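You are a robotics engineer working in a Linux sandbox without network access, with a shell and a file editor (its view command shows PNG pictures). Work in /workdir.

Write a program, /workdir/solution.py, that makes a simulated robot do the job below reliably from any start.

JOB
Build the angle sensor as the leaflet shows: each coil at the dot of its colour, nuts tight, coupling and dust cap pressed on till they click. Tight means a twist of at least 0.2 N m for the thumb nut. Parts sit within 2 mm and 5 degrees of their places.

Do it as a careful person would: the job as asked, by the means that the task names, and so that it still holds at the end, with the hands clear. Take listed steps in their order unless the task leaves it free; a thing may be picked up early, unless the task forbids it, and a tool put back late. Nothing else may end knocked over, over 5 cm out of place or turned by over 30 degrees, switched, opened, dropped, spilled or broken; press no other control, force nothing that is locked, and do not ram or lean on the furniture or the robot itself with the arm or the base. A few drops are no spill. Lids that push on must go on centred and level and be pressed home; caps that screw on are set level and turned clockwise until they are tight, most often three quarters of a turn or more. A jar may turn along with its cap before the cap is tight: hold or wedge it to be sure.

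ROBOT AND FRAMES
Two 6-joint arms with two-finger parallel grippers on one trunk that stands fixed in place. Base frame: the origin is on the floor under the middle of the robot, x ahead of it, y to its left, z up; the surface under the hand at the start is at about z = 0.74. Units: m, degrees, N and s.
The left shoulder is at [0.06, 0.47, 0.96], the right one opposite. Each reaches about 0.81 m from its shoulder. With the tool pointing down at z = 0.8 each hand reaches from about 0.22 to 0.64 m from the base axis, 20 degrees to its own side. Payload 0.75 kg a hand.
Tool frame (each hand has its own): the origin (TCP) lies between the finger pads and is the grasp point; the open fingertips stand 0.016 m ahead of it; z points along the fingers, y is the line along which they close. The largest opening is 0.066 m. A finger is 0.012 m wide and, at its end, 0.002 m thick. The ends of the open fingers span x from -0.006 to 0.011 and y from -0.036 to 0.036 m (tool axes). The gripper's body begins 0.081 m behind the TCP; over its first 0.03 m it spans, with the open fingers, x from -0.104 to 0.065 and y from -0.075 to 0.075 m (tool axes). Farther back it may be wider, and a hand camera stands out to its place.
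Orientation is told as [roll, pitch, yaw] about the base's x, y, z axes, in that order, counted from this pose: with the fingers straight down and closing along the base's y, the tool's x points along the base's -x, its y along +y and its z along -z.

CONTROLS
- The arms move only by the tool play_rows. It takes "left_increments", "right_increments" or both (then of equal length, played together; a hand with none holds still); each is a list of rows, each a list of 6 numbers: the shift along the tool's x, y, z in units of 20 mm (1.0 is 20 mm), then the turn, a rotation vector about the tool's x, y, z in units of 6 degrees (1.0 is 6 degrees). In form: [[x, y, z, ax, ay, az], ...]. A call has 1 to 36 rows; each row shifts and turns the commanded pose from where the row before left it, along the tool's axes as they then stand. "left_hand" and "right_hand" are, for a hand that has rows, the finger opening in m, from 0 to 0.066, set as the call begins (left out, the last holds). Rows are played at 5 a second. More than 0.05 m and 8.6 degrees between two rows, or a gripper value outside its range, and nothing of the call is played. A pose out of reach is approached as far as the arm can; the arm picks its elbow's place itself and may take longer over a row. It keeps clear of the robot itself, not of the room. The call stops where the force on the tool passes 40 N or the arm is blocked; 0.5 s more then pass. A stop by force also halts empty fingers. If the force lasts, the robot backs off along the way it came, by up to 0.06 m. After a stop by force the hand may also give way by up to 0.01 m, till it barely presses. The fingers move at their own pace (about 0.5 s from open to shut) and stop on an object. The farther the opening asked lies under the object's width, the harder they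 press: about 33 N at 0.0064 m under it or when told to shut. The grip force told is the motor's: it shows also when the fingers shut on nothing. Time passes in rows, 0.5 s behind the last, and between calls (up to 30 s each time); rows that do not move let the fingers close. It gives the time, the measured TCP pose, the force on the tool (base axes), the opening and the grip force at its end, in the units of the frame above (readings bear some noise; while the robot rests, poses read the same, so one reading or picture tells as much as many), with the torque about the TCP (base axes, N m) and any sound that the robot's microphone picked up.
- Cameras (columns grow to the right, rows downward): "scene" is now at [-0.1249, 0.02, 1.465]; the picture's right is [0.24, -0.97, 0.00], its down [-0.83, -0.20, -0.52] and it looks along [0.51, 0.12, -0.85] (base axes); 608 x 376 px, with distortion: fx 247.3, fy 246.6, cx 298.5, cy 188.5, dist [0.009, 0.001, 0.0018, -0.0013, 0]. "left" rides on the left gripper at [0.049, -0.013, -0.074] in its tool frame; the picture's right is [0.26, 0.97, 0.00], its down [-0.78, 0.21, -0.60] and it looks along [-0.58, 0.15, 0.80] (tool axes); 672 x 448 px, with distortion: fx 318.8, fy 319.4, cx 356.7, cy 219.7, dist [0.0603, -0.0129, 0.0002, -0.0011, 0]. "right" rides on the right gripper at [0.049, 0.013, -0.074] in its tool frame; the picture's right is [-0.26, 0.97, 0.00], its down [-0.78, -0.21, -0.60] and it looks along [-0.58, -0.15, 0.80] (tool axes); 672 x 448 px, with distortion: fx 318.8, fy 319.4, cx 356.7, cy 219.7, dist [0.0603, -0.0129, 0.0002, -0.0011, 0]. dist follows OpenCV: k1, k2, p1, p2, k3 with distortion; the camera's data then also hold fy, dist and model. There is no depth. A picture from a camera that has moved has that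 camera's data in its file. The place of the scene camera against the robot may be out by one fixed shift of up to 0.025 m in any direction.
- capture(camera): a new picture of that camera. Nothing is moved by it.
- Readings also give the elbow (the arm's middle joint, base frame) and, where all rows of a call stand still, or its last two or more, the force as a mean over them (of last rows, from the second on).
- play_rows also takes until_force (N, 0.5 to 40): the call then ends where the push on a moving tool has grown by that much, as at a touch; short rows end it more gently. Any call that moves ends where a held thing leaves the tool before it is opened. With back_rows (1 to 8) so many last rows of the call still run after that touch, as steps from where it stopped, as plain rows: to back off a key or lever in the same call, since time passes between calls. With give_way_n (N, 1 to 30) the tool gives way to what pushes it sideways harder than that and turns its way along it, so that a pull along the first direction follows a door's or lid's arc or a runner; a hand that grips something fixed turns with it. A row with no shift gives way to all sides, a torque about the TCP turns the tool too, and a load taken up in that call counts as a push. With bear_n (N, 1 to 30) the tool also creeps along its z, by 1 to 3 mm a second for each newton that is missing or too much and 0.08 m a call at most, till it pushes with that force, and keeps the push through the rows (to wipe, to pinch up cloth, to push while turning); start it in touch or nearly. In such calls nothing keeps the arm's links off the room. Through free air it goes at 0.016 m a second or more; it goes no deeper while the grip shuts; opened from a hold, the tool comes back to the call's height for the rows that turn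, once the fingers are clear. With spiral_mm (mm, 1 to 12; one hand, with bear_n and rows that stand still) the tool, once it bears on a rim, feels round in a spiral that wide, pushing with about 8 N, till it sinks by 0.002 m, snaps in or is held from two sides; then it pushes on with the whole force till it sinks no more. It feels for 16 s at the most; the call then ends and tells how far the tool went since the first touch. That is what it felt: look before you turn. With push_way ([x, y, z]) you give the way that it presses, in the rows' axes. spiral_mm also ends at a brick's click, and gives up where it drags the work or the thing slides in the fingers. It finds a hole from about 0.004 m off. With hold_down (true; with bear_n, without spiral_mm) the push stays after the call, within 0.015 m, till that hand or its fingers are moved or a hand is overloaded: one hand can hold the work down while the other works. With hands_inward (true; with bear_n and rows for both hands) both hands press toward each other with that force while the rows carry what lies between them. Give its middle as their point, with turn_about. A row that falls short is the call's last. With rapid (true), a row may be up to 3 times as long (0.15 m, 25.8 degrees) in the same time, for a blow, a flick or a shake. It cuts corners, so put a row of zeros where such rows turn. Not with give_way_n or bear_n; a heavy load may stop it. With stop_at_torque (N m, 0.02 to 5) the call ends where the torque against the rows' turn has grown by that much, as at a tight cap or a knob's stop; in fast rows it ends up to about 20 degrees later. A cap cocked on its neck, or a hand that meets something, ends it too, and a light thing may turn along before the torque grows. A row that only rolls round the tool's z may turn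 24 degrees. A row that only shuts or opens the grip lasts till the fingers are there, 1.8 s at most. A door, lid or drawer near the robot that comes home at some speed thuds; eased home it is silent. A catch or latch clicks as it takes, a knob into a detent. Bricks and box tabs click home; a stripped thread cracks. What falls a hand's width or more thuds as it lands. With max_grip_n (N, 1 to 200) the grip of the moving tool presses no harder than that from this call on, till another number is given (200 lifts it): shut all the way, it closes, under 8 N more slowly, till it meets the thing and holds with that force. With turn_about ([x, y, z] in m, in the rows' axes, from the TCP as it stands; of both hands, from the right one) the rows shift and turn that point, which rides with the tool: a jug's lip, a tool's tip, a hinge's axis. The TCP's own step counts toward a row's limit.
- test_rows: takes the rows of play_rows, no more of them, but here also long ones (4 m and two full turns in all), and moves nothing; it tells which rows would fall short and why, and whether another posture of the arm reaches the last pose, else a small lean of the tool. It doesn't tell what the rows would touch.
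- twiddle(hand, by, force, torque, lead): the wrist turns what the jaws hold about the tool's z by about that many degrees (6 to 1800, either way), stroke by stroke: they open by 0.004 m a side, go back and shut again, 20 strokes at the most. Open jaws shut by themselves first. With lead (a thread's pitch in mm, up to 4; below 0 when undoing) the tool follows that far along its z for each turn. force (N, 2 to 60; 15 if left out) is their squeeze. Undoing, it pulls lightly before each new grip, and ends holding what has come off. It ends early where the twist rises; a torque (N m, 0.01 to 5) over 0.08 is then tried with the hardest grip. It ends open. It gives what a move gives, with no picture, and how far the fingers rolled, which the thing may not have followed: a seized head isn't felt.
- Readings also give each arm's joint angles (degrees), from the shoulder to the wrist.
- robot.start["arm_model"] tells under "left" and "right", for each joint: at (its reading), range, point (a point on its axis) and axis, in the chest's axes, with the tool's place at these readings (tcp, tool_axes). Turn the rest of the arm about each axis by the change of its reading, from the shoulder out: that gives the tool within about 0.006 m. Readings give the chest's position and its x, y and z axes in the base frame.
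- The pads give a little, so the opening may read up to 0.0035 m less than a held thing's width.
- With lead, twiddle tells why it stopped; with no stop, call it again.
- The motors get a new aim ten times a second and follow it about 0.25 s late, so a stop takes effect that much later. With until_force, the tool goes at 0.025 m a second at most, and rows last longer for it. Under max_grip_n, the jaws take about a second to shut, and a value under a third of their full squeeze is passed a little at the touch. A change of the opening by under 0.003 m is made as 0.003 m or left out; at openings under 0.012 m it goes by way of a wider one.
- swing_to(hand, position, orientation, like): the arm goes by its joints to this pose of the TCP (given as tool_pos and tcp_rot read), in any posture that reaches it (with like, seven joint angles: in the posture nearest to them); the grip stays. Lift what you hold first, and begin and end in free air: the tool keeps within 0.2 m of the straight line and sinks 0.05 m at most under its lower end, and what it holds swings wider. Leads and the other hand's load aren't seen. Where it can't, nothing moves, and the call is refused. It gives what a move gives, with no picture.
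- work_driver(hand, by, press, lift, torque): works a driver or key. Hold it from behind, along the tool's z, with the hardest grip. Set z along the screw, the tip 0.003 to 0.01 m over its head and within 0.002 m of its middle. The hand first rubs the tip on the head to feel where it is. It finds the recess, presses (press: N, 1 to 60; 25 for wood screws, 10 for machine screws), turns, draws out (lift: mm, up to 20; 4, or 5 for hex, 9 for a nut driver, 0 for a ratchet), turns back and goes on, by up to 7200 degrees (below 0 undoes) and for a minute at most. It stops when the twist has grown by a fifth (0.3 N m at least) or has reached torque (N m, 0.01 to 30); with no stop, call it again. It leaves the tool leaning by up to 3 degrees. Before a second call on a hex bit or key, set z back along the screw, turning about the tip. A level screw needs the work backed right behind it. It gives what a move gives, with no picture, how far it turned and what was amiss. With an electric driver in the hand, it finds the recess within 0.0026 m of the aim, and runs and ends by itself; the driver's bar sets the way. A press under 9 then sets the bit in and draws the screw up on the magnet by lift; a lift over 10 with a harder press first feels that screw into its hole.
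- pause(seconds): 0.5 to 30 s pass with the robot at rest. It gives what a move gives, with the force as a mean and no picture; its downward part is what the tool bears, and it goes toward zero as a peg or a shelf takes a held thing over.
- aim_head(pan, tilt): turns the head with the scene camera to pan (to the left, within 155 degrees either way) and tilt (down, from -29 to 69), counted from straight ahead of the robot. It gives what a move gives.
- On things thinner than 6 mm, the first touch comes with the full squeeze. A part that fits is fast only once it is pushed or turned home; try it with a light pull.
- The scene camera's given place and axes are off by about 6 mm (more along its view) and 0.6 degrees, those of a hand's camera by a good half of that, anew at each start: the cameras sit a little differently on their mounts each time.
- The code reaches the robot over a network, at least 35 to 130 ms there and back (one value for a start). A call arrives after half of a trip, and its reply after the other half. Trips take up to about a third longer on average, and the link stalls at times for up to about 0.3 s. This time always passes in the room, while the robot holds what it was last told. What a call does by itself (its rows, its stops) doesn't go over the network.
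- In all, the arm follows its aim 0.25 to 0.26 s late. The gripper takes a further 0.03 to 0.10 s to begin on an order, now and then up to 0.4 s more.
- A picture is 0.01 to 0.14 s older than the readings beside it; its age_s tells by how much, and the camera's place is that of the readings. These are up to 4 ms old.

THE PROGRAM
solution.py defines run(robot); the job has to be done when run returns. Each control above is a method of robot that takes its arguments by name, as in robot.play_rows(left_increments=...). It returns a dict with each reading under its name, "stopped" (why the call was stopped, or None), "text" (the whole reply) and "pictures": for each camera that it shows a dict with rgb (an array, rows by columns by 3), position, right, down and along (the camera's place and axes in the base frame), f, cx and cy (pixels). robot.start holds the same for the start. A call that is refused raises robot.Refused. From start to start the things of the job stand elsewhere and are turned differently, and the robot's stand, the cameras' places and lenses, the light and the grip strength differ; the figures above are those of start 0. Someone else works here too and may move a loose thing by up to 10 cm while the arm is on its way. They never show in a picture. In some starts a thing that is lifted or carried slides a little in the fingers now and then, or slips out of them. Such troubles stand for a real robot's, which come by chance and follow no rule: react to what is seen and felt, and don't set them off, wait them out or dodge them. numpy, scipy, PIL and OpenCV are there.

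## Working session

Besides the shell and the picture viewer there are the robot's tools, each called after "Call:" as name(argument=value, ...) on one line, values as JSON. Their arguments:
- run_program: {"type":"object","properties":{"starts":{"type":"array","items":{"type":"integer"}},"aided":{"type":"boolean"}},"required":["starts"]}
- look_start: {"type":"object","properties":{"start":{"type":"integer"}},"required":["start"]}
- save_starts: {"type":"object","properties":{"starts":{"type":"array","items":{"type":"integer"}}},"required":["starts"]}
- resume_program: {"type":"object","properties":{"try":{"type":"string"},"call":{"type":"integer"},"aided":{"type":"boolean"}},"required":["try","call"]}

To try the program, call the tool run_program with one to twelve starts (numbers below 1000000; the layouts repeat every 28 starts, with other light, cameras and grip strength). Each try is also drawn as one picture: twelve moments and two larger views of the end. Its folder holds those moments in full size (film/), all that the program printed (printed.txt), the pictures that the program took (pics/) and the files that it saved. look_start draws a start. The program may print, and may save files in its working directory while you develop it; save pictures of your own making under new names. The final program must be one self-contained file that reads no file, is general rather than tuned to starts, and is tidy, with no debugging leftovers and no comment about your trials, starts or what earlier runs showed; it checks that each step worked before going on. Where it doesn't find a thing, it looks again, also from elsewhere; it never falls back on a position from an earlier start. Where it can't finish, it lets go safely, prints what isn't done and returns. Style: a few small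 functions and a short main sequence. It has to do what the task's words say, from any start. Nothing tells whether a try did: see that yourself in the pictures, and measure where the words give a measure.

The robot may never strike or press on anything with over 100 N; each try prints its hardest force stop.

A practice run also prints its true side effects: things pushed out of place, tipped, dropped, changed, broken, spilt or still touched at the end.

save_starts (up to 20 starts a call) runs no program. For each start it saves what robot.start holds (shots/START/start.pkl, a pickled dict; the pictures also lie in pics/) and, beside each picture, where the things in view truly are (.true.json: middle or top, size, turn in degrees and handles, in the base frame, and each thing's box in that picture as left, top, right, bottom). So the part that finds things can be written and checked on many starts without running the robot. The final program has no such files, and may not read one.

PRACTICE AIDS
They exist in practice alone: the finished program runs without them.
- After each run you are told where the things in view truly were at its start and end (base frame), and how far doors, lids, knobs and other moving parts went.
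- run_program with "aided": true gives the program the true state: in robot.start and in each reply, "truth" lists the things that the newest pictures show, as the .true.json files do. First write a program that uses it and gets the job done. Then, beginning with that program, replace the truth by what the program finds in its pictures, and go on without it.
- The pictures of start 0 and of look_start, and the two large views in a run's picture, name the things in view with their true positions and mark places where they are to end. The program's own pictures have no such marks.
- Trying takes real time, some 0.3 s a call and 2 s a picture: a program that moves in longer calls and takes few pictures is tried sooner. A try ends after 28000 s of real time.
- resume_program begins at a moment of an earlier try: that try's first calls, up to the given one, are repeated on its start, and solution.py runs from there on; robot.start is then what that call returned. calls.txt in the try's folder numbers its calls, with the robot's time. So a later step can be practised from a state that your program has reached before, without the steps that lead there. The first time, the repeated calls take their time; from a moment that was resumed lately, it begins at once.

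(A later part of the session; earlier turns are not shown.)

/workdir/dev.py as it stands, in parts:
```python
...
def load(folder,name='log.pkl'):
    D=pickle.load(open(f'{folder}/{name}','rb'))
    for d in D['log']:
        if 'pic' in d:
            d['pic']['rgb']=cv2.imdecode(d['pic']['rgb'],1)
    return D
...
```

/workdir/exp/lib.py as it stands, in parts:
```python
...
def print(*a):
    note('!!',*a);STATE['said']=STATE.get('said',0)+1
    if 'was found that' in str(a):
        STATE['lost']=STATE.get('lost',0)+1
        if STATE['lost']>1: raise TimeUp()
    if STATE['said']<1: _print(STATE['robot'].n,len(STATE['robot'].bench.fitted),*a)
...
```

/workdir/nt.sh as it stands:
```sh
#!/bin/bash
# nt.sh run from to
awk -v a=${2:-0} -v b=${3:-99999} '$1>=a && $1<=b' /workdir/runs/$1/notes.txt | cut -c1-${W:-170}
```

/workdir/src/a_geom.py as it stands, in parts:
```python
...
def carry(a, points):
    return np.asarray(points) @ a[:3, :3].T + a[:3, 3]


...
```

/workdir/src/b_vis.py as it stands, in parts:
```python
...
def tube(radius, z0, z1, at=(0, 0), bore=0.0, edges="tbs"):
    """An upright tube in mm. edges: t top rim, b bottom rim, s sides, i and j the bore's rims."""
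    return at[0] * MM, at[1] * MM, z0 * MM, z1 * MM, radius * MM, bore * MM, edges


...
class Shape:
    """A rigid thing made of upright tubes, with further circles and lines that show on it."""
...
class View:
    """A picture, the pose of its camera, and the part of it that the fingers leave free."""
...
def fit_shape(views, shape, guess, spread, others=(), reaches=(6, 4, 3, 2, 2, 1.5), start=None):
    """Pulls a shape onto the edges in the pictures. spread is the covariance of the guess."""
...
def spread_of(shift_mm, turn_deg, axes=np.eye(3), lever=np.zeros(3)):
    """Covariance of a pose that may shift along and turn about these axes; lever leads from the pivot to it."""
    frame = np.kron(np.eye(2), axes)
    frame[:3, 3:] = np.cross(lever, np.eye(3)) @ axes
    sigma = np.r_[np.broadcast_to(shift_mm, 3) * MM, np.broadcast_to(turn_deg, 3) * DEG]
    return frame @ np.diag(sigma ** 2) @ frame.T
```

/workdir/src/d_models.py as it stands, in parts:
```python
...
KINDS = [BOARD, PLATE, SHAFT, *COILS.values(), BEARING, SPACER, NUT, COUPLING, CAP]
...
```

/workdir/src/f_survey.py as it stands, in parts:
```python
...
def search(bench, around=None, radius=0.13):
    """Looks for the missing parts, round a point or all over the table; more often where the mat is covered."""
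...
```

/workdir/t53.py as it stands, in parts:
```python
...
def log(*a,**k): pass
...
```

```bash
cd /workdir && W=130 ./nt.sh 075_start146 900 1200 | grep -v -E "travel|held|sensor|true-mine|back|peck" | head -150; grep -h "tq" runs/075_*/notes.txt | wc -l
```

```text
900  stroke 256 [0.5,0.9,2.8] tq 0.32 (0.818,-58.0,0)
903  stroke 408 [0.6,0.8,2.3] tq 0.27 (0.818,-58.0,0)
906  stroke 560 [0.1,-0.2,2.4] tq 0.29 (0.818,-59.0,0)
909  stroke 712 [0.6,1.0,1.8] tq 0.34 (0.818,-59.0,0)
912  stroke 864 [-2.4,-5.0,1.8] tq 0.24 (0.818,-60.0,0)
915  stroke 1016 [-0.0,-0.3,1.2] tq 0.38 (0.818,-60.0,0)
918  stroke 1168 [0.5,0.3,0.6] tq 0.37 (0.818,-61.0,0)
921  stroke 1320 [1.0,1.4,-0.1] tq 0.37 (0.818,-62.0,0)
924  stroke 1472 [-1.0,-2.0,-0.2] tq 0.35 (0.818,-62.0,0)
927  stroke 1624 [-0.4,-0.8,-1.0] tq 0.33 (0.818,-63.0,0)
930  stroke 1776 [-2.2,-5.2,-1.3] tq 0.38 (0.818,-63.0,0)
933  stroke 1928 [-0.1,-0.7,-1.1] tq 0.37 (0.818,-64.0,0)
936  stroke 1944 [1.0,-0.4,-2.7] tq 0.15 (0.818,-63.0,0)
937  stroke 1956 [1.6,0.1,-2.5] tq 0.38 (0.818,-64.0,0)
938  stroke 1968 [1.2,-0.2,-2.5] tq 0.18 (0.818,-64.0,0)
939  stroke 1980 [-0.3,0.2,-2.6] tq 0.36 (0.818,-64.0,0)
940  stroke 1992 [-0.2,0.2,-2.5] tq 0.36 (0.818,-64.0,0)
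941  stroke 2004 [-0.3,0.4,-2.5] tq 0.17 (0.818,-64.0,0)
942  stroke 2016 [-0.5,0.9,-2.5] tq 0.39 (0.818,-64.0,0)
943  stroke 2028 [-0.2,0.6,-2.5] tq 0.3 (0.818,-65.0,0)
944  stroke 2040 [0.0,0.6,-2.5] tq 0.3 (0.818,-65.0,0)
945  stroke 2052 [0.1,0.4,-2.3] tq 0.4 (0.818,-65.0,0)
946  stroke 2064 [0.2,0.1,-2.2] tq 0.21 (0.818,-65.0,0)
947  stroke 2076 [0.9,1.2,-2.4] tq 0.48 (0.818,-65.0,0)
948  stroke 2080 [1.2,1.0,-2.3] tq 0.4 (0.818,-65.0,0)
951  stroke 2092 [0.6,-0.1,-2.4] tq 0.28 (0.818,-65.0,0)
952  stroke 2104 [-0.6,-0.2,-2.3] tq 0.39 (0.818,-65.0,0)
953  stroke 2116 [0.5,-0.3,-2.1] tq 0.33 (0.818,-66.0,0)
954  stroke 2128 [-0.1,-0.2,-2.1] tq 0.16 (0.818,-66.0,0)
955  stroke 2140 [0.0,-0.2,-2.1] tq 0.41 (0.818,-66.0,0)
956  stroke 2152 [0.1,0.0,-2.2] tq 0.26 (0.818,-66.0,0)
957  stroke 2164 [-0.9,1.4,-1.9] tq 0.35 (0.818,-66.0,0)
958  stroke 2176 [-0.5,1.5,-2.0] tq 0.36 (0.818,-66.0,0)
959  stroke 2188 [0.2,-0.0,-2.1] tq 0.2 (0.818,-66.0,0)
960  stroke 2200 [0.3,-0.8,-2.1] tq 0.47 (0.818,-67.0,0)
961  stroke 2212 [0.1,1.2,-2.0] tq 0.27 (0.818,-67.0,0)
962  stroke 2224 [0.5,1.2,-2.0] tq 0.38 (0.818,-67.0,0)
963  stroke 2232 [1.2,1.6,-2.2] tq 0.44 (0.818,-67.0,0)
966  stroke 2244 [0.9,0.3,-1.8] tq 0.23 (0.818,-67.0,0)
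967  stroke 2256 [1.6,0.4,-1.5] tq 0.29 (0.818,-67.0,0)
968  stroke 2268 [1.7,0.2,-1.6] tq 0.32 (0.818,-67.0,0)
969  stroke 2280 [1.2,-0.2,-1.5] tq 0.21 (0.818,-67.0,0)
970  stroke 2292 [1.1,-0.5,-1.6] tq 0.49 (0.818,-68.0,0)
971  stroke 2304 [0.9,-0.6,-1.6] tq 0.27 (0.818,-68.0,0)
972  stroke 2316 [1.3,-1.1,-1.2] tq 0.22 (0.818,-68.0,0)
973  stroke 2328 [0.4,-0.3,-1.7] tq 0.34 (0.818,-68.0,0)
974  stroke 2340 [0.2,-0.1,-1.6] tq 0.22 (0.818,-68.0,0)
975  stroke 2352 [0.1,-0.1,-1.6] tq 0.42 (0.818,-68.0,0)
976  stroke 2364 [0.1,-0.4,-1.6] tq 0.29 (0.818,-68.0,0)
977  stroke 2376 [-0.4,-1.3,-1.4] tq 0.22 (0.818,-68.0,0)
978  stroke 2384 [0.2,-0.4,-1.5] tq 0.48 (0.818,-68.0,0)
981  stroke 2396 [0.9,0.2,-1.4] tq 0.27 (0.818,-69.0,0)
982  stroke 2408 [1.0,0.2,-1.4] tq 0.29 (0.818,-69.0,0)
983  stroke 2420 [0.5,0.1,-1.4] tq 0.4 (0.818,-69.0,0)
984  stroke 2432 [0.0,0.0,-1.3] tq 0.21 (0.818,-69.0,0)
985  stroke 2444 [0.8,-0.2,-1.5] tq 0.45 (0.818,-69.0,0)
986  stroke 2456 [0.3,0.0,-1.5] tq 0.3 (0.818,-69.0,0)
987  stroke 2468 [-0.2,0.5,-1.5] tq 0.21 (0.818,-69.0,0)
988  stroke 2480 [-0.1,0.5,-1.5] tq 0.36 (0.818,-69.0,0)
989  stroke 2492 [0.2,-0.5,-1.4] tq 0.21 (0.818,-69.0,0)
990  stroke 2504 [-0.0,-0.5,-1.4] tq 0.37 (0.818,-70.0,0)
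991  stroke 2516 [-0.0,-0.3,-1.4] tq 0.34 (0.818,-70.0,0)
992  stroke 2528 [0.1,0.2,-1.4] tq 0.22 (0.818,-70.0,0)
993  stroke 2536 [0.7,0.7,-1.7] tq 0.52 (0.818,-70.0,0)
996  stroke 2548 [1.3,0.0,-2.4] tq 0.32 (0.818,-70.0,0)
997  stroke 2560 [0.6,0.0,-2.5] tq 0.12 (0.818,-70.0,0)
998  stroke 2572 [1.3,-0.1,-2.6] tq 0.4 (0.818,-70.0,0)
999  stroke 2584 [1.3,-0.3,-2.6] tq 0.23 (0.818,-70.0,0)
1000  stroke 2596 [0.0,-0.1,-2.6] tq 0.36 (0.818,-70.0,0)
1001  stroke 2608 [0.8,-0.7,-2.5] tq 0.35 (0.818,-71.0,0)
1002  stroke 2620 [0.4,-0.5,-2.6] tq 0.13 (0.818,-71.0,0)
1003  stroke 2632 [-0.3,0.9,-2.7] tq 0.44 (0.818,-71.0,0)
1004  stroke 2644 [-0.1,0.7,-2.6] tq 0.22 (0.818,-71.0,0)
1005  stroke 2656 [-0.0,0.6,-2.4] tq 0.37 (0.818,-71.0,0)
1006  stroke 2668 [0.2,1.4,-2.2] tq 0.29 (0.818,-71.0,0)
1007  stroke 2680 [0.5,0.5,-2.2] tq 0.19 (0.818,-71.0,0)
1008  stroke 2688 [0.9,0.8,-2.2] tq 0.45 (0.818,-71.0,0)
1011  stroke 2700 [0.5,0.3,-1.4] tq 0.33 (0.818,-71.0,0)
1012  stroke 2712 [0.8,0.0,-1.3] tq 0.16 (0.818,-71.0,0)
1013  stroke 2724 [0.6,0.0,-1.4] tq 0.39 (0.818,-71.0,0)
1014  stroke 2736 [1.6,-0.1,-1.2] tq 0.25 (0.818,-72.0,0)
1015  stroke 2748 [0.8,-0.2,-1.4] tq 0.34 (0.818,-72.0,0)
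1016  stroke 2760 [1.1,-0.5,-1.4] tq 0.37 (0.818,-72.0,0)
1017  stroke 2772 [0.1,0.2,-1.6] tq 0.16 (0.818,-72.0,0)
1018  stroke 2784 [-0.4,1.3,-1.5] tq 0.35 (0.818,-72.0,0)
1019  stroke 2796 [0.4,-0.3,-1.5] tq 0.26 (0.818,-72.0,0)
1020  stroke 2808 [0.2,-1.0,-1.4] tq 0.35 (0.818,-72.0,0)
1021  stroke 2820 [-0.0,-2.1,-1.2] tq 0.36 (0.818,-72.0,0)
1022  stroke 2832 [-0.3,-1.7,-1.3] tq 0.19 (0.818,-72.0,0)
1023  stroke 2840 [-0.1,-0.6,-1.5] tq 0.4 (0.818,-72.0,0)
1026  stroke 2852 [0.8,-0.0,-1.5] tq 0.39 (0.818,-72.0,0)
1027  stroke 2864 [2.2,0.1,-1.5] tq 0.18 (0.818,-72.0,0)
1028  stroke 2876 [2.2,-0.1,-1.5] tq 0.46 (0.818,-73.0,0)
1029  stroke 2888 [1.9,-0.2,-1.4] tq 0.29 (0.818,-73.0,0)
1030  stroke 2900 [1.6,-0.5,-1.5] tq 0.33 (0.818,-73.0,0)
1031  stroke 2912 [0.7,-0.6,-1.4] tq 0.35 (0.818,-73.0,0)
1032  stroke 2924 [-0.4,0.8,-1.4] tq 0.22 (0.818,-73.0,0)
1033  stroke 2936 [0.4,0.0,-1.5] tq 0.46 (0.818,-73.0,0)
1034  stroke 2948 [0.5,-1.3,-1.3] tq 0.24 (0.818,-73.0,0)
1035  stroke 2960 [0.2,-1.3,-1.3] tq 0.24 (0.818,-73.0,0)
1036  stroke 2972 [-0.1,-1.3,-1.5] tq 0.37 (0.818,-73.0,0)
1037  stroke 2984 [-0.1,-1.0,-1.4] tq 0.23 (0.818,-73.0,0)
1038  stroke 2992 [-0.0,-1.0,-1.4] tq 0.4 (0.818,-74.0,0)
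1043 SEATED? 0.67 94 [-0.3,-0.2,0.0,0.1,-0.0,0.0] free 0.67 94 [-0.3,0.0,0.2,0.9,0.5,0.0] true [-1.3,0.2,-1.5] 0
1043 ===== 16 thumb nut t 1628 cpu 93 rss [345,245]
1082 found thumb nut 0.57 [471.0,81.7,818.6] 177
1082 route thumb nut 2 left 16.28 150.0 7.22 2.5243294
1085 loose 0.76 0 [0.3,2.5,-14.6,3.0,175.3,8.8]
1085 route thumb nut 1 left 0.29 10.0 0.16 0.12587817
1087 loose 0.7 0 [-0.5,0.1,-0.9,-1.8,1.1,-0.1]
1090 gripped 24.2 [-0.1,-0.0,-0.4] q3 59.12
1093 arc [-100.0,140.0]
1106  stroke 140 [-0.2,-0.1,0.1] tq 0.1 (0.824,-10.0,180)
1113  stroke 380 [-0.6,-0.3,2.4] tq 0.03 (0.823,111.0,180)
1116  stroke 620 [-0.4,0.2,0.8] tq 0.06 (0.822,-129.0,180)
1118 !! Trying again: the nut came off its rod
1124 route thumb nut 1 left 0.07 0.0 0.02 0.043316014
1127 loose 0.75 0 [0.3,1.2,-2.2,0.4,2.1,0.4]
1133 gripped 24.8 [0.6,-0.4,0.4] q3 65.77
1144  stroke 244 [-0.7,0.7,3.0] tq 0.04 (0.822,60.0,180)
1148  stroke 416 [-0.7,0.6,2.6] tq 0.11 (0.821,-112.0,180)
1151  stroke 588 [-0.6,0.2,1.4] tq 0.07 (0.821,77.0,180)
1154  stroke 760 [-0.8,0.1,0.9] tq 0.05 (0.82,-96.0,180)
1157  stroke 932 [-0.2,0.1,0.3] tq 0.1 (0.82,92.0,180)
1160  stroke 1104 [0.4,0.1,1.0] tq 0.06 (0.819,-76.0,180)
1163  stroke 1276 [-0.3,0.5,-0.1] tq 0.06 (0.819,113.0,180)
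1166  stroke 1448 [-0.4,0.2,-0.1] tq 0.11 (0.819,-59.0,180)
1169  stroke 1620 [1.1,-0.5,-0.5] tq 0.44 (0.818,-97.0,180)
1172  stroke 1792 [-0.3,0.1,-0.6] tq 0.42 (0.818,-97.0,180)
1177 SEATED? 0.52 92 [0.7,-0.4,-0.0,0.0,0.0,-0.0] free 0.76 91 [0.2,-0.1,-2.5,2.1,3.6,0.1] true [0.3,0.2,-1.4] 180
1177 ===== 17 dust cap t 1864 cpu 110 rss [345,264]
1177 route dust cap 1 right 2.88 35.0 0.62 2.2610736
1180 loose 0.81 0 [0.1,1.6,-1.1,2.7,0.9,0.2]
1189 gripped 20.5 [-0.3,1.1,0.2] q3 60.49
1197 bear 10 [0.0,0.0,1.6] 
908
```

```bash
cd /workdir && W=130 ./nt.sh 075_start146 1085 1120 | grep -v travel; python show.py s3 c340 075_start146 1085 1085r 1087 1087r 1092 1092r 1127 1127r 822 822r 830 830r 716 716r 734 734r
```

```text
1085 loose 0.76 0 [0.3,2.5,-14.6,3.0,175.3,8.8]
1085 route thumb nut 1 left 0.29 10.0 0.16 0.12587817
1087 loose 0.7 0 [-0.5,0.1,-0.9,-1.8,1.1,-0.1]
1090 gripped 24.2 [-0.1,-0.0,-0.4] q3 59.12
1093 held 0.63 66 [-0.4,-0.1,2.9,-0.1,-1.8,0.0]
1093 arc [-100.0,140.0]
1096 held 0.71 67 [-0.1,-0.2,0.3,0.3,-0.1,-0.1]
1096 sensor 0.58 312 [0.1,0.1,-0.3,0.0,0.0,-0.2]
1096   true-mine [0.9,0.4,4.0] tilt 178 0.3
1098  peck 0 [-1.0,0.1] -0.0 dz -4.3
1099  peck 0 [-0.1,-0.5] 0.0 dz -3.8
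1100  peck 0 [-0.4,-0.1] 0.0 dz -4.2
1102 held 0.7 68 [0.8,0.3,0.2,-0.5,1.4,0.1]
1102 sensor 0.6 306 [0.1,0.3,-0.2,-0.0,-0.0,-0.1]
1102   true-mine [0.9,0.2,4.7] tilt 180 1.5
1104  peck 1 [-3.3,2.1] -0.0 dz -3.8
1105  peck 1 [-1.2,-0.2] -0.0 dz -2.9
1106  stroke 140 [-0.2,-0.1,0.1] tq 0.1 (0.824,-10.0,180)
1111   back [0.7,0.5,2.9] (0.824,-10.0,180)
1113  stroke 380 [-0.6,-0.3,2.4] tq 0.03 (0.823,111.0,180)
1114   back [-0.6,0.0,1.4] (0.823,111.0,180)
1116  stroke 620 [-0.4,0.2,0.8] tq 0.06 (0.822,-129.0,180)
1117   back [-0.3,0.3,2.6] (0.822,-130.0,180)
1118 !! Trying again: the nut came off its rodTraceback (most recent call last):
  File "/workdir/show.py", line 12, in <module>
    n=int(a.rstrip('r'));D=[d for d in L['log'] if d['n']==n];d0=[d for d in D if 'pic' in d][0]
                                                                 ~~~~~~~~~~~~~~~~~~~~~~~~~~~~^^^
IndexError: list index out of range
```

View /workdir/v/a.png

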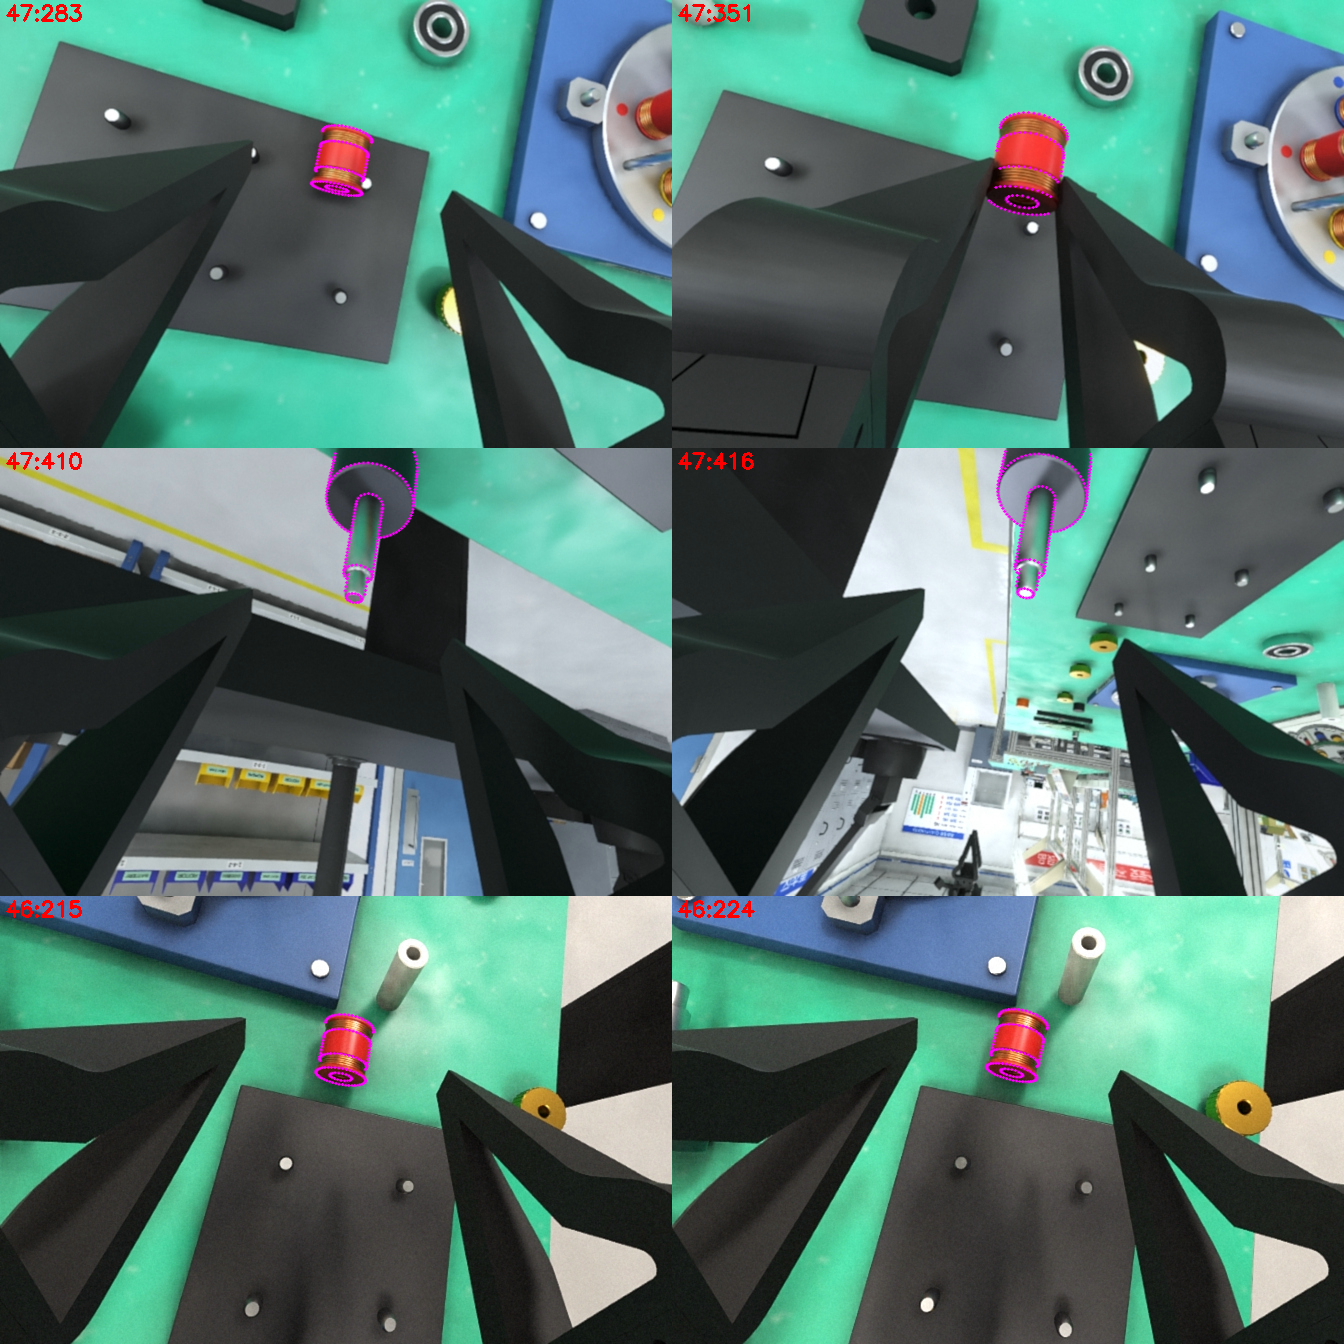

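```bash
cd /workdir && python show.py s3 c340 075_start146 1085 1085r 1087 1087r 1093 1093r 1127 1127r 822 822r 734 734r && echo ok
```

```text
ok
```

View /workdir/v/a.png

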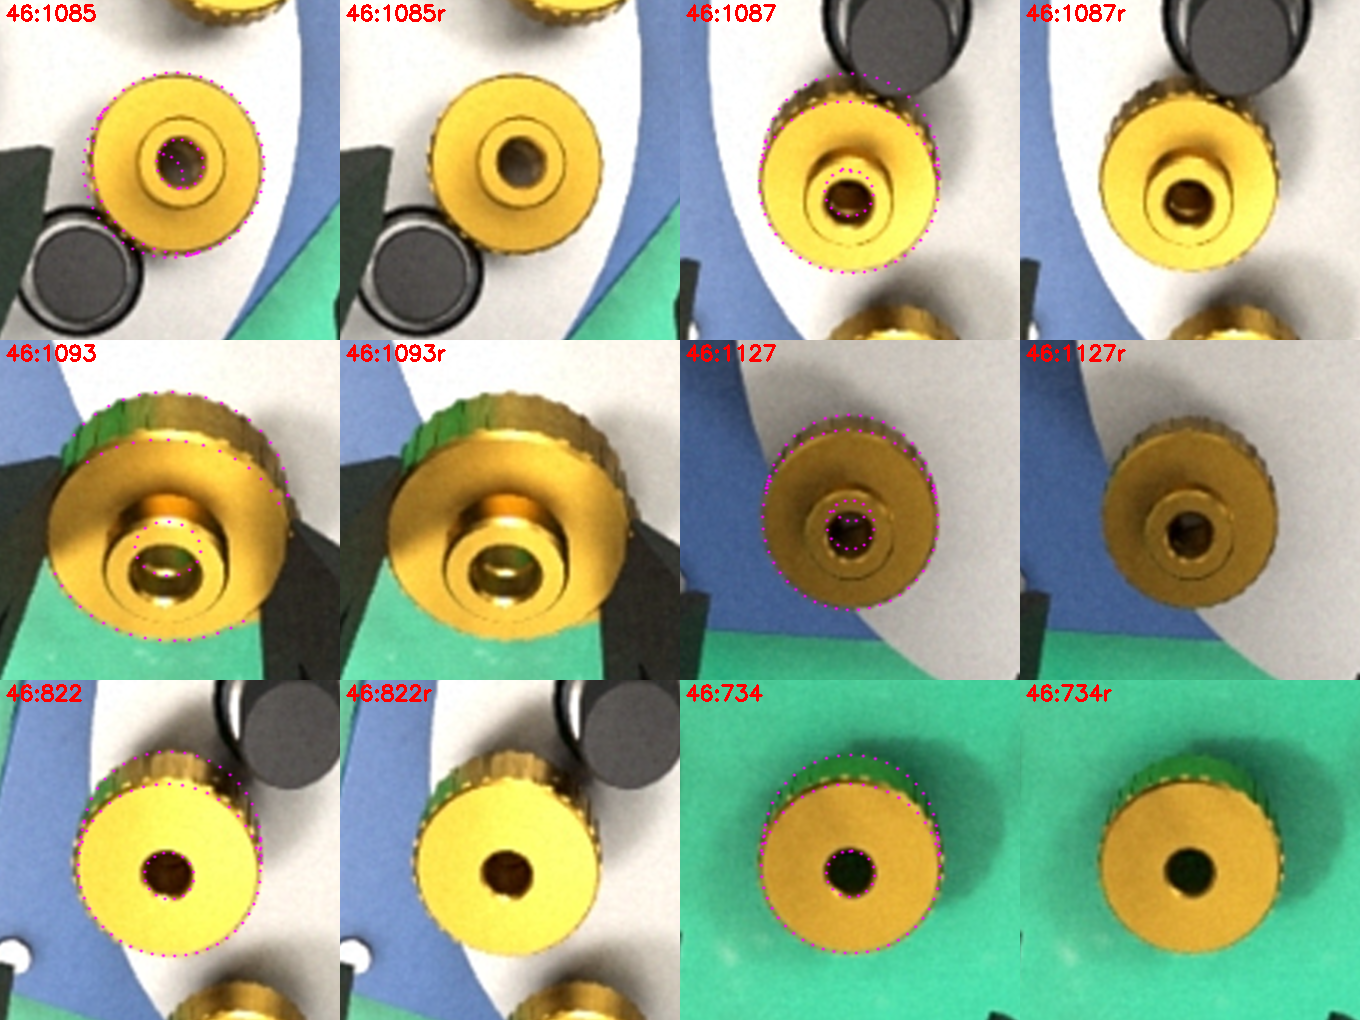

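```bash
cd /workdir && cat > t90.py <<'E'
import glob,re,numpy as np
for f in sorted(glob.glob('runs/07[15]_*/notes.txt')+glob.glob('runs/068_*/notes.txt')):
    seqs=[];cur=None
    for l in open(f):
        if '=====' in l: cur=[];seqs.append(cur)
        m=re.search(r'stroke (\d+) \[(.*?),(.*?),(.*?)\] tq (\S+) (\(.*\))?',l)
        if m: cur.append((int(m[1]),np.hypot(float(m[2]),float(m[3])),float(m[5]),eval(m[6])[1] if m[6] else 0))
    for s in seqs:
        if s:
            a=np.array(s);t=a[:,2];dy=-((np.diff(a[:,3])+180)%360-180)
            print(f[5:17],len(s),int(a[-1,0]),'p25 %.2f med %.2f'%(np.percentile(t,25),np.median(t)),'earlymax %.2f'%t[:-6].max(),t[-5:],'dyaw',dy[-4:].astype(int),'off %.1f %.1f'%(a[1:-4,1].max(),a[-4:,1].max()))
E
python t90.py
```

```text
071_start127 18 2052 p25 0.08 med 0.11 earlymax 0.13 [0.12 0.16 0.31 0.44 0.44] dyaw [0 0 0 0] off 1.3 1.4
071_start127 17 2040 p25 0.06 med 0.08 earlymax 0.12 [0.11 0.13 0.16 0.31 0.48] dyaw [12 12 12  9] off 1.2 1.5
071_start127 18 2036 p25 0.05 med 0.09 earlymax 0.13 [0.09 0.04 0.13 0.3  0.47] dyaw [13 11 12 11] off 1.7 0.3
071_start131 39 2172 p25 -0.04 med 0.00 earlymax 0.08 [0.03 0.16 0.33 0.19 0.33] dyaw [11 11  0  6] off 3.4 2.5
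071_start131 34 2068 p25 0.06 med 0.08 earlymax 0.14 [0.2  0.34 0.24 0.29 0.42] dyaw [12  2  0  6] off 2.3 1.0
071_start131 23 2108 p25 0.06 med 0.07 earlymax 0.12 [0.29 0.41 0.24 0.29 0.44] dyaw [0 0 0 0] off 2.0 4.0
071_start133 17 2040 p25 0.07 med 0.09 earlymax 0.12 [0.09 0.14 0.26 0.41 0.41] dyaw [11 12 11  8] off 0.8 1.5
071_start133 25 2084 p25 0.10 med 0.11 earlymax 0.14 [0.14 0.2  0.23 0.45 0.49] dyaw [12 11  9  7] off 2.0 1.7
071_start133 18 2044 p25 0.03 med 0.07 earlymax 0.12 [0.06 0.13 0.21 0.35 0.44] dyaw [0 0 0 0] off 1.3 1.7
071_start134 23 2044 p25 0.02 med 0.06 earlymax 0.16 [0.02 0.1  0.17 0.33 0.47] dyaw [11 12 12  9] off 1.5 0.7
071_start134 17 2040 p25 0.07 med 0.08 earlymax 0.13 [0.08 0.15 0.23 0.31 0.55] dyaw [0 0 0 0] off 2.0 0.8
071_start134 18 2052 p25 0.03 med 0.05 earlymax 0.08 [0.04 0.07 0.16 0.32 0.41] dyaw [12 12 11  9] off 1.9 0.8
071_start135 33 2048 p25 -0.05 med -0.02 earlymax 0.01 [0.05 0.16 0.14 0.33 0.33] dyaw [9 5 9 5] off 1.2 1.1
071_start135 35 2064 p25 -0.00 med 0.03 earlymax 0.11 [0.03 0.11 0.18 0.26 0.41] dyaw [0 0 0 0] off 2.2 0.8
071_start135 18 2052 p25 0.09 med 0.11 earlymax 0.12 [0.11 0.17 0.25 0.39 0.52] dyaw [12 12 11 10] off 2.1 1.2
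071_start136 24 2048 p25 0.06 med 0.08 earlymax 0.13 [0.13 0.14 0.24 0.46 0.45] dyaw [11 12 10  6] off 1.7 1.4
071_start136 17 2040 p25 0.10 med 0.11 earlymax 0.16 [0.12 0.16 0.23 0.37 0.47] dyaw [12 12 11  9] off 1.5 1.1
071_start136 19 2036 p25 0.10 med 0.12 earlymax 0.15 [0.08 0.1  0.16 0.37 0.5 ] dyaw [0 0 0 0] off 2.5 0.9
071_start137 27 2036 p25 0.06 med 0.08 earlymax 0.11 [0.07 0.16 0.2  0.29 0.48] dyaw [0 0 0 0] off 1.5 1.5
071_start137 21 2076 p25 0.09 med 0.13 earlymax 0.16 [0.32 0.47 0.27 0.33 0.47] dyaw [11  0  0  4] off 2.4 1.6
071_start137 22 2068 p25 0.13 med 0.14 earlymax 0.16 [0.24 0.35 0.4  0.29 0.57] dyaw [11  7  0  5] off 1.9 0.6
071_start138 27 2056 p25 0.01 med 0.04 earlymax 0.08 [0.19 0.32 0.29 0.21 0.46] dyaw [11  4  1  1] off 1.8 0.7
071_start138 19 2064 p25 0.08 med 0.10 earlymax 0.12 [0.13 0.23 0.36 0.22 0.41] dyaw [12 11  1  2] off 0.9 1.5
071_start138 22 2060 p25 0.07 med 0.12 earlymax 0.17 [0.17 0.3  0.39 0.2  0.45] dyaw [0 0 0 0] off 2.0 2.1
071_start139 32 2036 p25 -0.07 med -0.05 earlymax 0.03 [-0.04  0.13  0.15  0.22  0.3 ] dyaw [ 8 12 12 10] off 1.3 0.7
071_start139 31 2056 p25 0.01 med 0.03 earlymax 0.14 [-0.02  0.04  0.23  0.34  0.46] dyaw [0 0 0 0] off 1.8 1.0
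071_start139 17 2040 p25 0.09 med 0.10 earlymax 0.13 [0.06 0.1  0.21 0.36 0.47] dyaw [12 12 12 10] off 0.9 0.5
071_start141 30 2064 p25 -0.01 med 0.02 earlymax 0.06 [0.15 0.13 0.2  0.29 0.37] dyaw [ 8 10  9  6] off 1.9 0.7
071_start141 18 2052 p25 0.09 med 0.14 earlymax 0.16 [0.18 0.2  0.27 0.42 0.45] dyaw [12 12 11  7] off 1.7 1.3
071_start141 18 2052 p25 0.04 med 0.08 earlymax 0.11 [0.05 0.1  0.15 0.32 0.51] dyaw [0 0 0 0] off 1.8 1.0
071_start142 36 2100 p25 -0.01 med 0.01 earlymax 0.11 [0.01 0.06 0.24 0.35 0.48] dyaw [11 11  9  4] off 1.4 1.0
071_start142 27 2052 p25 0.08 med 0.08 earlymax 0.12 [0.19 0.37 0.35 0.14 0.46] dyaw [0 0 0 0] off 1.8 2.1
071_start142 23 2060 p25 0.08 med 0.10 earlymax 0.14 [0.11 0.12 0.21 0.38 0.45] dyaw [12 11  9  9] off 1.6 0.9
075_start143 40 2068 p25 -0.12 med -0.10 earlymax 0.02 [-0.07  0.05  0.04  0.13  0.26] dyaw [0 0 0 0] off 1.5 0.6
075_start143 25 2072 p25 0.02 med 0.04 earlymax 0.08 [0.1  0.19 0.28 0.12 0.39] dyaw [12  7  0  5] off 0.9 0.6
075_start143 25 2048 p25 0.06 med 0.08 earlymax 0.11 [0.13 0.13 0.25 0.38 0.44] dyaw [ 9 10  9  7] off 1.9 1.8
075_start144 26 2044 p25 0.02 med 0.05 earlymax 0.10 [0.03 0.23 0.15 0.33 0.49] dyaw [ 4 12 11  9] off 2.0 2.0
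075_start144 21 2080 p25 0.09 med 0.10 earlymax 0.14 [0.17 0.28 0.28 0.43 0.43] dyaw [11  3  9  7] off 1.4 1.0
075_start144 24 2072 p25 0.10 med 0.11 earlymax 0.14 [0.09 0.14 0.28 0.37 0.59] dyaw [0 0 0 0] off 1.7 1.1
075_start145 26 2060 p25 0.03 med 0.04 earlymax 0.10 [0.04 0.09 0.17 0.31 0.39] dyaw [0 0 0 0] off 1.7 0.9
075_start145 19 2052 p25 0.06 med 0.09 earlymax 0.17 [0.16 0.25 0.18 0.38 0.5 ] dyaw [10  4  5  8] off 2.0 0.7
075_start145 20 2072 p25 0.06 med 0.10 earlymax 0.15 [0.11 0.14 0.25 0.35 0.44] dyaw [10 10  9  7] off 2.5 1.3
075_start146 29 2052 p25 -0.03 med 0.00 earlymax 0.09 [0.05 0.05 0.22 0.18 0.34] dyaw [0 0 0 0] off 1.6 2.2
075_start146 140 2992 p25 0.17 med 0.29 earlymax 0.52 [0.24 0.24 0.37 0.23 0.4 ] dyaw [0 0 0 1] off 16.9 1.3
075_start146 13 1792 p25 0.06 med 0.07 earlymax 0.11 [0.06 0.06 0.11 0.44 0.42] dyaw [171 172  38   0] off 1.0 1.2
075_start147 35 2064 p25 -0.08 med -0.04 earlymax 0.08 [0.08 0.19 0.26 0.17 0.24] dyaw [0 0 0 0] off 1.8 1.7
075_start147 34 2080 p25 0.01 med 0.05 earlymax 0.10 [0.08 0.15 0.13 0.25 0.43] dyaw [12  5  5  9] off 1.7 0.7
075_start147 22 2076 p25 0.00 med 0.04 earlymax 0.10 [0.12 0.23 0.18 0.29 0.51] dyaw [11  5  0  8] off 1.6 1.6
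075_start148 21 2048 p25 0.01 med 0.04 earlymax 0.09 [0.02 0.08 0.25 0.35 0.37] dyaw [11 12 10  8] off 0.8 0.4
075_start148 17 2040 p25 0.10 med 0.13 earlymax 0.14 [0.13 0.14 0.29 0.45 0.37] dyaw [12 12 11  6] off 1.6 0.8
075_start148 17 2040 p25 0.06 med 0.08 earlymax 0.10 [0.06 0.13 0.24 0.38 0.43] dyaw [0 0 0 0] off 1.5 1.4
075_start151 18 2052 p25 0.09 med 0.11 earlymax 0.17 [0.1  0.14 0.2  0.4  0.5 ] dyaw [12 12 11  9] off 1.6 1.6
075_start151 26 2100 p25 0.10 med 0.11 earlymax 0.18 [0.29 0.41 0.38 0.21 0.43] dyaw [0 0 0 0] off 1.0 0.7
075_start151 27 2124 p25 0.11 med 0.15 earlymax 0.40 [0.23 0.34 0.4  0.24 0.5 ] dyaw [0 0 0 1] off 1.9 1.1
075_start152 29 2076 p25 0.02 med 0.03 earlymax 0.09 [0.08 0.24 0.31 0.15 0.36] dyaw [12  9  1  0] off 1.4 1.1
075_start152 27 2056 p25 0.06 med 0.08 earlymax 0.12 [0.06 0.14 0.19 0.37 0.43] dyaw [0 0 0 0] off 1.8 1.0
075_start152 21 2084 p25 0.08 med 0.10 earlymax 0.15 [0.39 0.37 0.28 0.2  0.42] dyaw [7 0 0 0] off 1.9 2.1
075_start154 32 2068 p25 -0.04 med -0.02 earlymax 0.05 [-0.05 -0.03  0.16  0.31  0.29] dyaw [12 12 10  6] off 2.1 0.8
075_start154 24 2052 p25 0.03 med 0.05 earlymax 0.12 [0.06 0.1  0.17 0.33 0.5 ] dyaw [11  5 10  8] off 1.3 1.0
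075_start154 24 2064 p25 0.10 med 0.12 earlymax 0.15 [0.2  0.28 0.33 0.5  0.33] dyaw [0 0 0 0] off 2.4 2.2
075_start155 18 2052 p25 0.06 med 0.08 earlymax 0.12 [0.1  0.07 0.19 0.37 0.39] dyaw [12 11 12  8] off 2.2 1.3
075_start155 19 2060 p25 0.07 med 0.09 earlymax 0.11 [0.09 0.13 0.24 0.34 0.47] dyaw [12 12 11  6] off 1.3 0.7
075_start155 20 2072 p25 0.07 med 0.10 earlymax 0.14 [0.05 0.16 0.31 0.4  0.43] dyaw [0 0 0 0] off 2.0 1.6
075_start161 18 2052 p25 0.08 med 0.10 earlymax 0.12 [0.11 0.1  0.25 0.38 0.47] dyaw [12 12 11  8] off 2.4 2.0
075_start161 31 2140 p25 0.07 med 0.10 earlymax 0.36 [0.23 0.37 0.34 0.22 0.44] dyaw [0 0 0 0] off 2.0 1.5
075_start161 20 2068 p25 -0.03 med 0.01 earlymax 0.10 [0.08 0.18 0.17 0.32 0.43] dyaw [0 0 0 0] off 1.5 2.1
```

```bash
cd /workdir && cat exp/drop.py exp/haul.py; cat > t91.py <<'E'
from t53 import *
import re
TT={'thumb nut':(7,19),'dust cap':(7,13.7),'coupling':(4,15.5)};K={k.name:k for k in KINDS}
rows=[]
for run in sorted(glob.glob('runs/07[15]_*')+glob.glob('runs/06[0-8]_*')):
    run=run[5:]
    try: L=pickle.load(open(f'runs/{run}/log.pkl','rb'))
    except Exception: continue
    T={c['n']:c['reply'].get('truth') for c in L['calls']}
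    for d in L['log']:
        if d['tag'] in('loose',) and d['kind'] in TT and 'pic' in d and d['fit'][1]>.4:
            p=dict(d['pic']);p['rgb']=cv2.imdecode(p['rgb'],1);v=View(p,d['camera']);v.free=cv2.imdecode(d['free'],0)
            r,z=TT[d['kind']];S=Shape([tube(r,z-1,z,edges='t')]);P=d['fit'][0]
            f=fit_shape([v],S,P,spread_of(.7,.5),(),(3,2,1.5))
            m=carry(P,K[d['kind']].shape.middle);t=[t for t in T.get(d['n']) or [] if np.linalg.norm(t['centre']-m)<.012]
            rows.append((d['kind'],t[0].get('tilt',0) if t else -1,int(np.degrees(np.arccos(np.clip(P[2,2],-1,1)))),round(f.score,2),f.count,run,d['n']))
for k in TT:
    R_=[r for r in rows if r[0]==k];up=[r[3] for r in R_ if 0<=r[1]<30]
    print(k,len(up),np.percentile(up,[50,90,97,100]));[print('  ',r) for r in R_ if not 0<=r[1]<30 or r[3]>.25]
E
python t91.py
```

```text
def run(robot):
    best=[]
    for line in open('/workdir/exp/drop.txt').read().strip().split('\n'):
        run_,n,*rest=line.split()
        bench=restore(robot,run_,int(n))
        best.append((sum(np.linalg.norm(a.reading[:3,3]-robot.start[a.name+'_tool_pos']) for a in bench.arms),line))
    run_,n,upto,*rest=min(best)[1].split()
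    bench=restore(robot,run_,int(n));G=globals();real=G['slide_on'];plans=[tuple(map(float,r.split(','))) for r in rest];done=set()
    def fake(fitting):
        if fitting.seat.kind in done: return real(fitting)
        done.add(fitting.seat.kind);x,y,yaw=plans.pop(0)
        pass_over_shaft(fitting);fitting.hover(fitting.seat.gate+4*MM)
        c=carry(fitting.home,fitting.holes).mean(0)
        fitting.arm.go(pose(c+np.r_[x*MM,y*MM,fitting.seat.gate+3*MM],rot_z(yaw*DEG))@pose(-c)@fitting.home)
        fitting.arm.grip(fitting.seat.kind.width+.01);fitting.arm.go(lifted(fitting.arm.tool,.05));fitting.arm.grip(0)
        raise Mishap('dropped on purpose')
    G['slide_on']=fake
    build(bench,int(upto))
def run(robot):
    bench=recorded(robot);G=globals();plain=G['pressing_pose'];rng=np.random.default_rng(1)
    try:
        persist(bench,look_round,tries=3);t0=time.time()
        def skew(bench,arm,part,point,openings,weight):
            return plain(bench,arm,part,point,openings,-0.5,heading_to(arm,point)+np.array([rng.uniform(-1,1)]))
        G['pressing_pose']=skew
        while time.time()-t0<8*60:
            parts=[p for p in bench.parts if abs(p.pose[2,2])<.5]
            if not parts: break
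            part=parts[rng.integers(len(parts))];was=part.middle
            try:
                haul_in(bench,part)
                if part in bench.parts: bench.parts.remove(part)
                search(bench,part.middle,.08);note('RESULT',part.kind.name,was/MM,part.middle/MM,bench.parts[-1].middle/MM)
            except Mishap as e:
                note('!!',e)
                with contextlib.suppress(Mishap): recover(bench)
    finally: dump(bench)
thumb nut 115 [0.03 0.14 0.18 0.24]
   ('thumb nut', -1, 1, np.float64(0.13), 25, '067_start122', 529)
   ('thumb nut', -1, 1, np.float64(0.13), 25, '067_start122', 639)
   ('thumb nut', -1, 2, np.float64(0.03), 25, '067_start123', 497)
   ('thumb nut', -1, 2, np.float64(0.03), 25, '067_start125', 768)
   ('thumb nut', -1, 0, np.float64(0.14), 25, '067_start130', 654)
   ('thumb nut', -1, 2, np.float64(0.01), 25, '067_start132', 637)
   ('thumb nut', -1, 2, np.float64(0.15), 25, '067_start150', 637)
   ('thumb nut', -1, 2, np.float64(0.03), 25, '067_start38', 730)
   ('thumb nut', -1, 2, np.float64(0.17), 25, '067_start44', 674)
   ('thumb nut', -1, 2, np.float64(0.12), 25, '067_start60', 546)
   ('thumb nut', -1, 2, np.float64(0.01), 25, '067_start60', 638)
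   ('thumb nut', -1, 1, np.float64(0.01), 25, '071_start127', 600)
   ('thumb nut', -1, 1, np.float64(0.02), 25, '071_start127', 603)
   ('thumb nut', -1, 2, np.float64(0.01), 25, '071_start127', 619)
   ('thumb nut', -1, 1, np.float64(0.01), 25, '071_start131', 770)
   ('thumb nut', -1, 179, np.float64(0.53), 25, '071_start131', 791)
   ('thumb nut', -1, 2, np.float64(0.31), 25, '071_start131', 842)
   ('thumb nut', -1, 0, np.float64(0.51), 25, '071_start131', 845)
   ('thumb nut', -1, 3, np.float64(0.34), 25, '071_start131', 865)
   ('thumb nut', -1, 2, np.float64(0.59), 25, '071_start131', 867)
   ('thumb nut', -1, 3, np.float64(0.02), 25, '071_start133', 665)
   ('thumb nut', -1, 2, np.float64(0.01), 25, '071_start134', 573)
   ('thumb nut', -1, 0, np.float64(0.14), 25, '071_start135', 685)
   ('thumb nut', -1, 1, np.float64(0.02), 25, '071_start136', 673)
   ('thumb nut', -1, 2, np.float64(0.02), 25, '071_start136', 675)
   ('thumb nut', -1, 1, np.float64(0.12), 25, '071_start137', 462)
   ('thumb nut', -1, 3, np.float64(0.0), 25, '071_start138', 707)
   ('thumb nut', -1, 1, np.float64(0.17), 25, '071_start139', 622)
   ('thumb nut', -1, 6, np.float64(0.02), 25, '071_start141', 693)
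   ('thumb nut', -1, 2, np.float64(0.03), 25, '071_start142', 612)
   ('thumb nut', -1, 0, np.float64(0.22), 25, '075_start143', 585)
   ('thumb nut', -1, 0, np.float64(0.23), 25, '075_start143', 604)
   ('thumb nut', -1, 3, np.float64(0.01), 25, '075_start144', 661)
   ('thumb nut', -1, 3, np.float64(0.13), 25, '075_start145', 476)
   ('thumb nut', -1, 2, np.float64(0.12), 25, '075_start146', 507)
   ('thumb nut', 180, 6, np.float64(0.35), 25, '075_start146', 1085)
   ('thumb nut', 180, 4, np.float64(0.45), 25, '075_start146', 1087)
   ('thumb nut', 180, 2, np.float64(0.4), 25, '075_start146', 1127)
   ('thumb nut', -1, 0, np.float64(0.25), 25, '075_start147', 647)
   ('thumb nut', -1, 1, np.float64(0.03), 25, '075_start148', 589)
   ('thumb nut', -1, 16, np.float64(0.05), 25, '075_start151', 523)
   ('thumb nut', -1, 14, np.float64(0.01), 25, '075_start151', 525)
   ('thumb nut', -1, 9, np.float64(0.04), 25, '075_start151', 527)
   ('thumb nut', -1, 14, np.float64(0.05), 25, '075_start151', 529)
   ('thumb nut', -1, 3, np.float64(0.08), 25, '075_start151', 531)
   ('thumb nut', -1, 2, np.float64(0.06), 25, '075_start151', 533)
   ('thumb nut', -1, 1, np.float64(0.09), 25, '075_start152', 599)
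   ('thumb nut', -1, 2, np.float64(0.02), 25, '075_start154', 713)
   ('thumb nut', -1, 4, np.float64(0.04), 25, '075_start155', 721)
   ('thumb nut', -1, 9, np.float64(0.03), 25, '075_start155', 870)
   ('thumb nut', -1, 3, np.float64(0.05), 25, '075_start155', 872)
   ('thumb nut', -1, 4, np.float64(0.05), 25, '075_start161', 850)Traceback (most recent call last):
  File "/workdir/t91.py", line 19, in <module>
    print(k,len(up),np.percentile(up,[50,90,97,100]));[print('  ',r) for r in R_ if not 0<=r[1]<30 or r[3]>.25]
                    ~~~~~~~~~~~~~^^^^^^^^^^^^^^^^^^^
    return _quantile_unchecked(
        a, q, axis, out, overwrite_input, method, keepdims, weights)
    return _ureduce(a,
                    func=_quantile_ureduce_func,
    ...<5 lines>...
                    overwrite_input=overwrite_input,
                    method=method)
    r = func(a, **kwargs)
    result = _quantile(arr,
                       quantiles=q,
    ...<2 lines>...
                       out=out,
                       weights=wgt)
    slices_having_nans = np.isnan(arr[-1, ...])
                                  ~~~^^^^^^^^^
IndexError: index -1 is out of bounds for axis 0 with size 0
```

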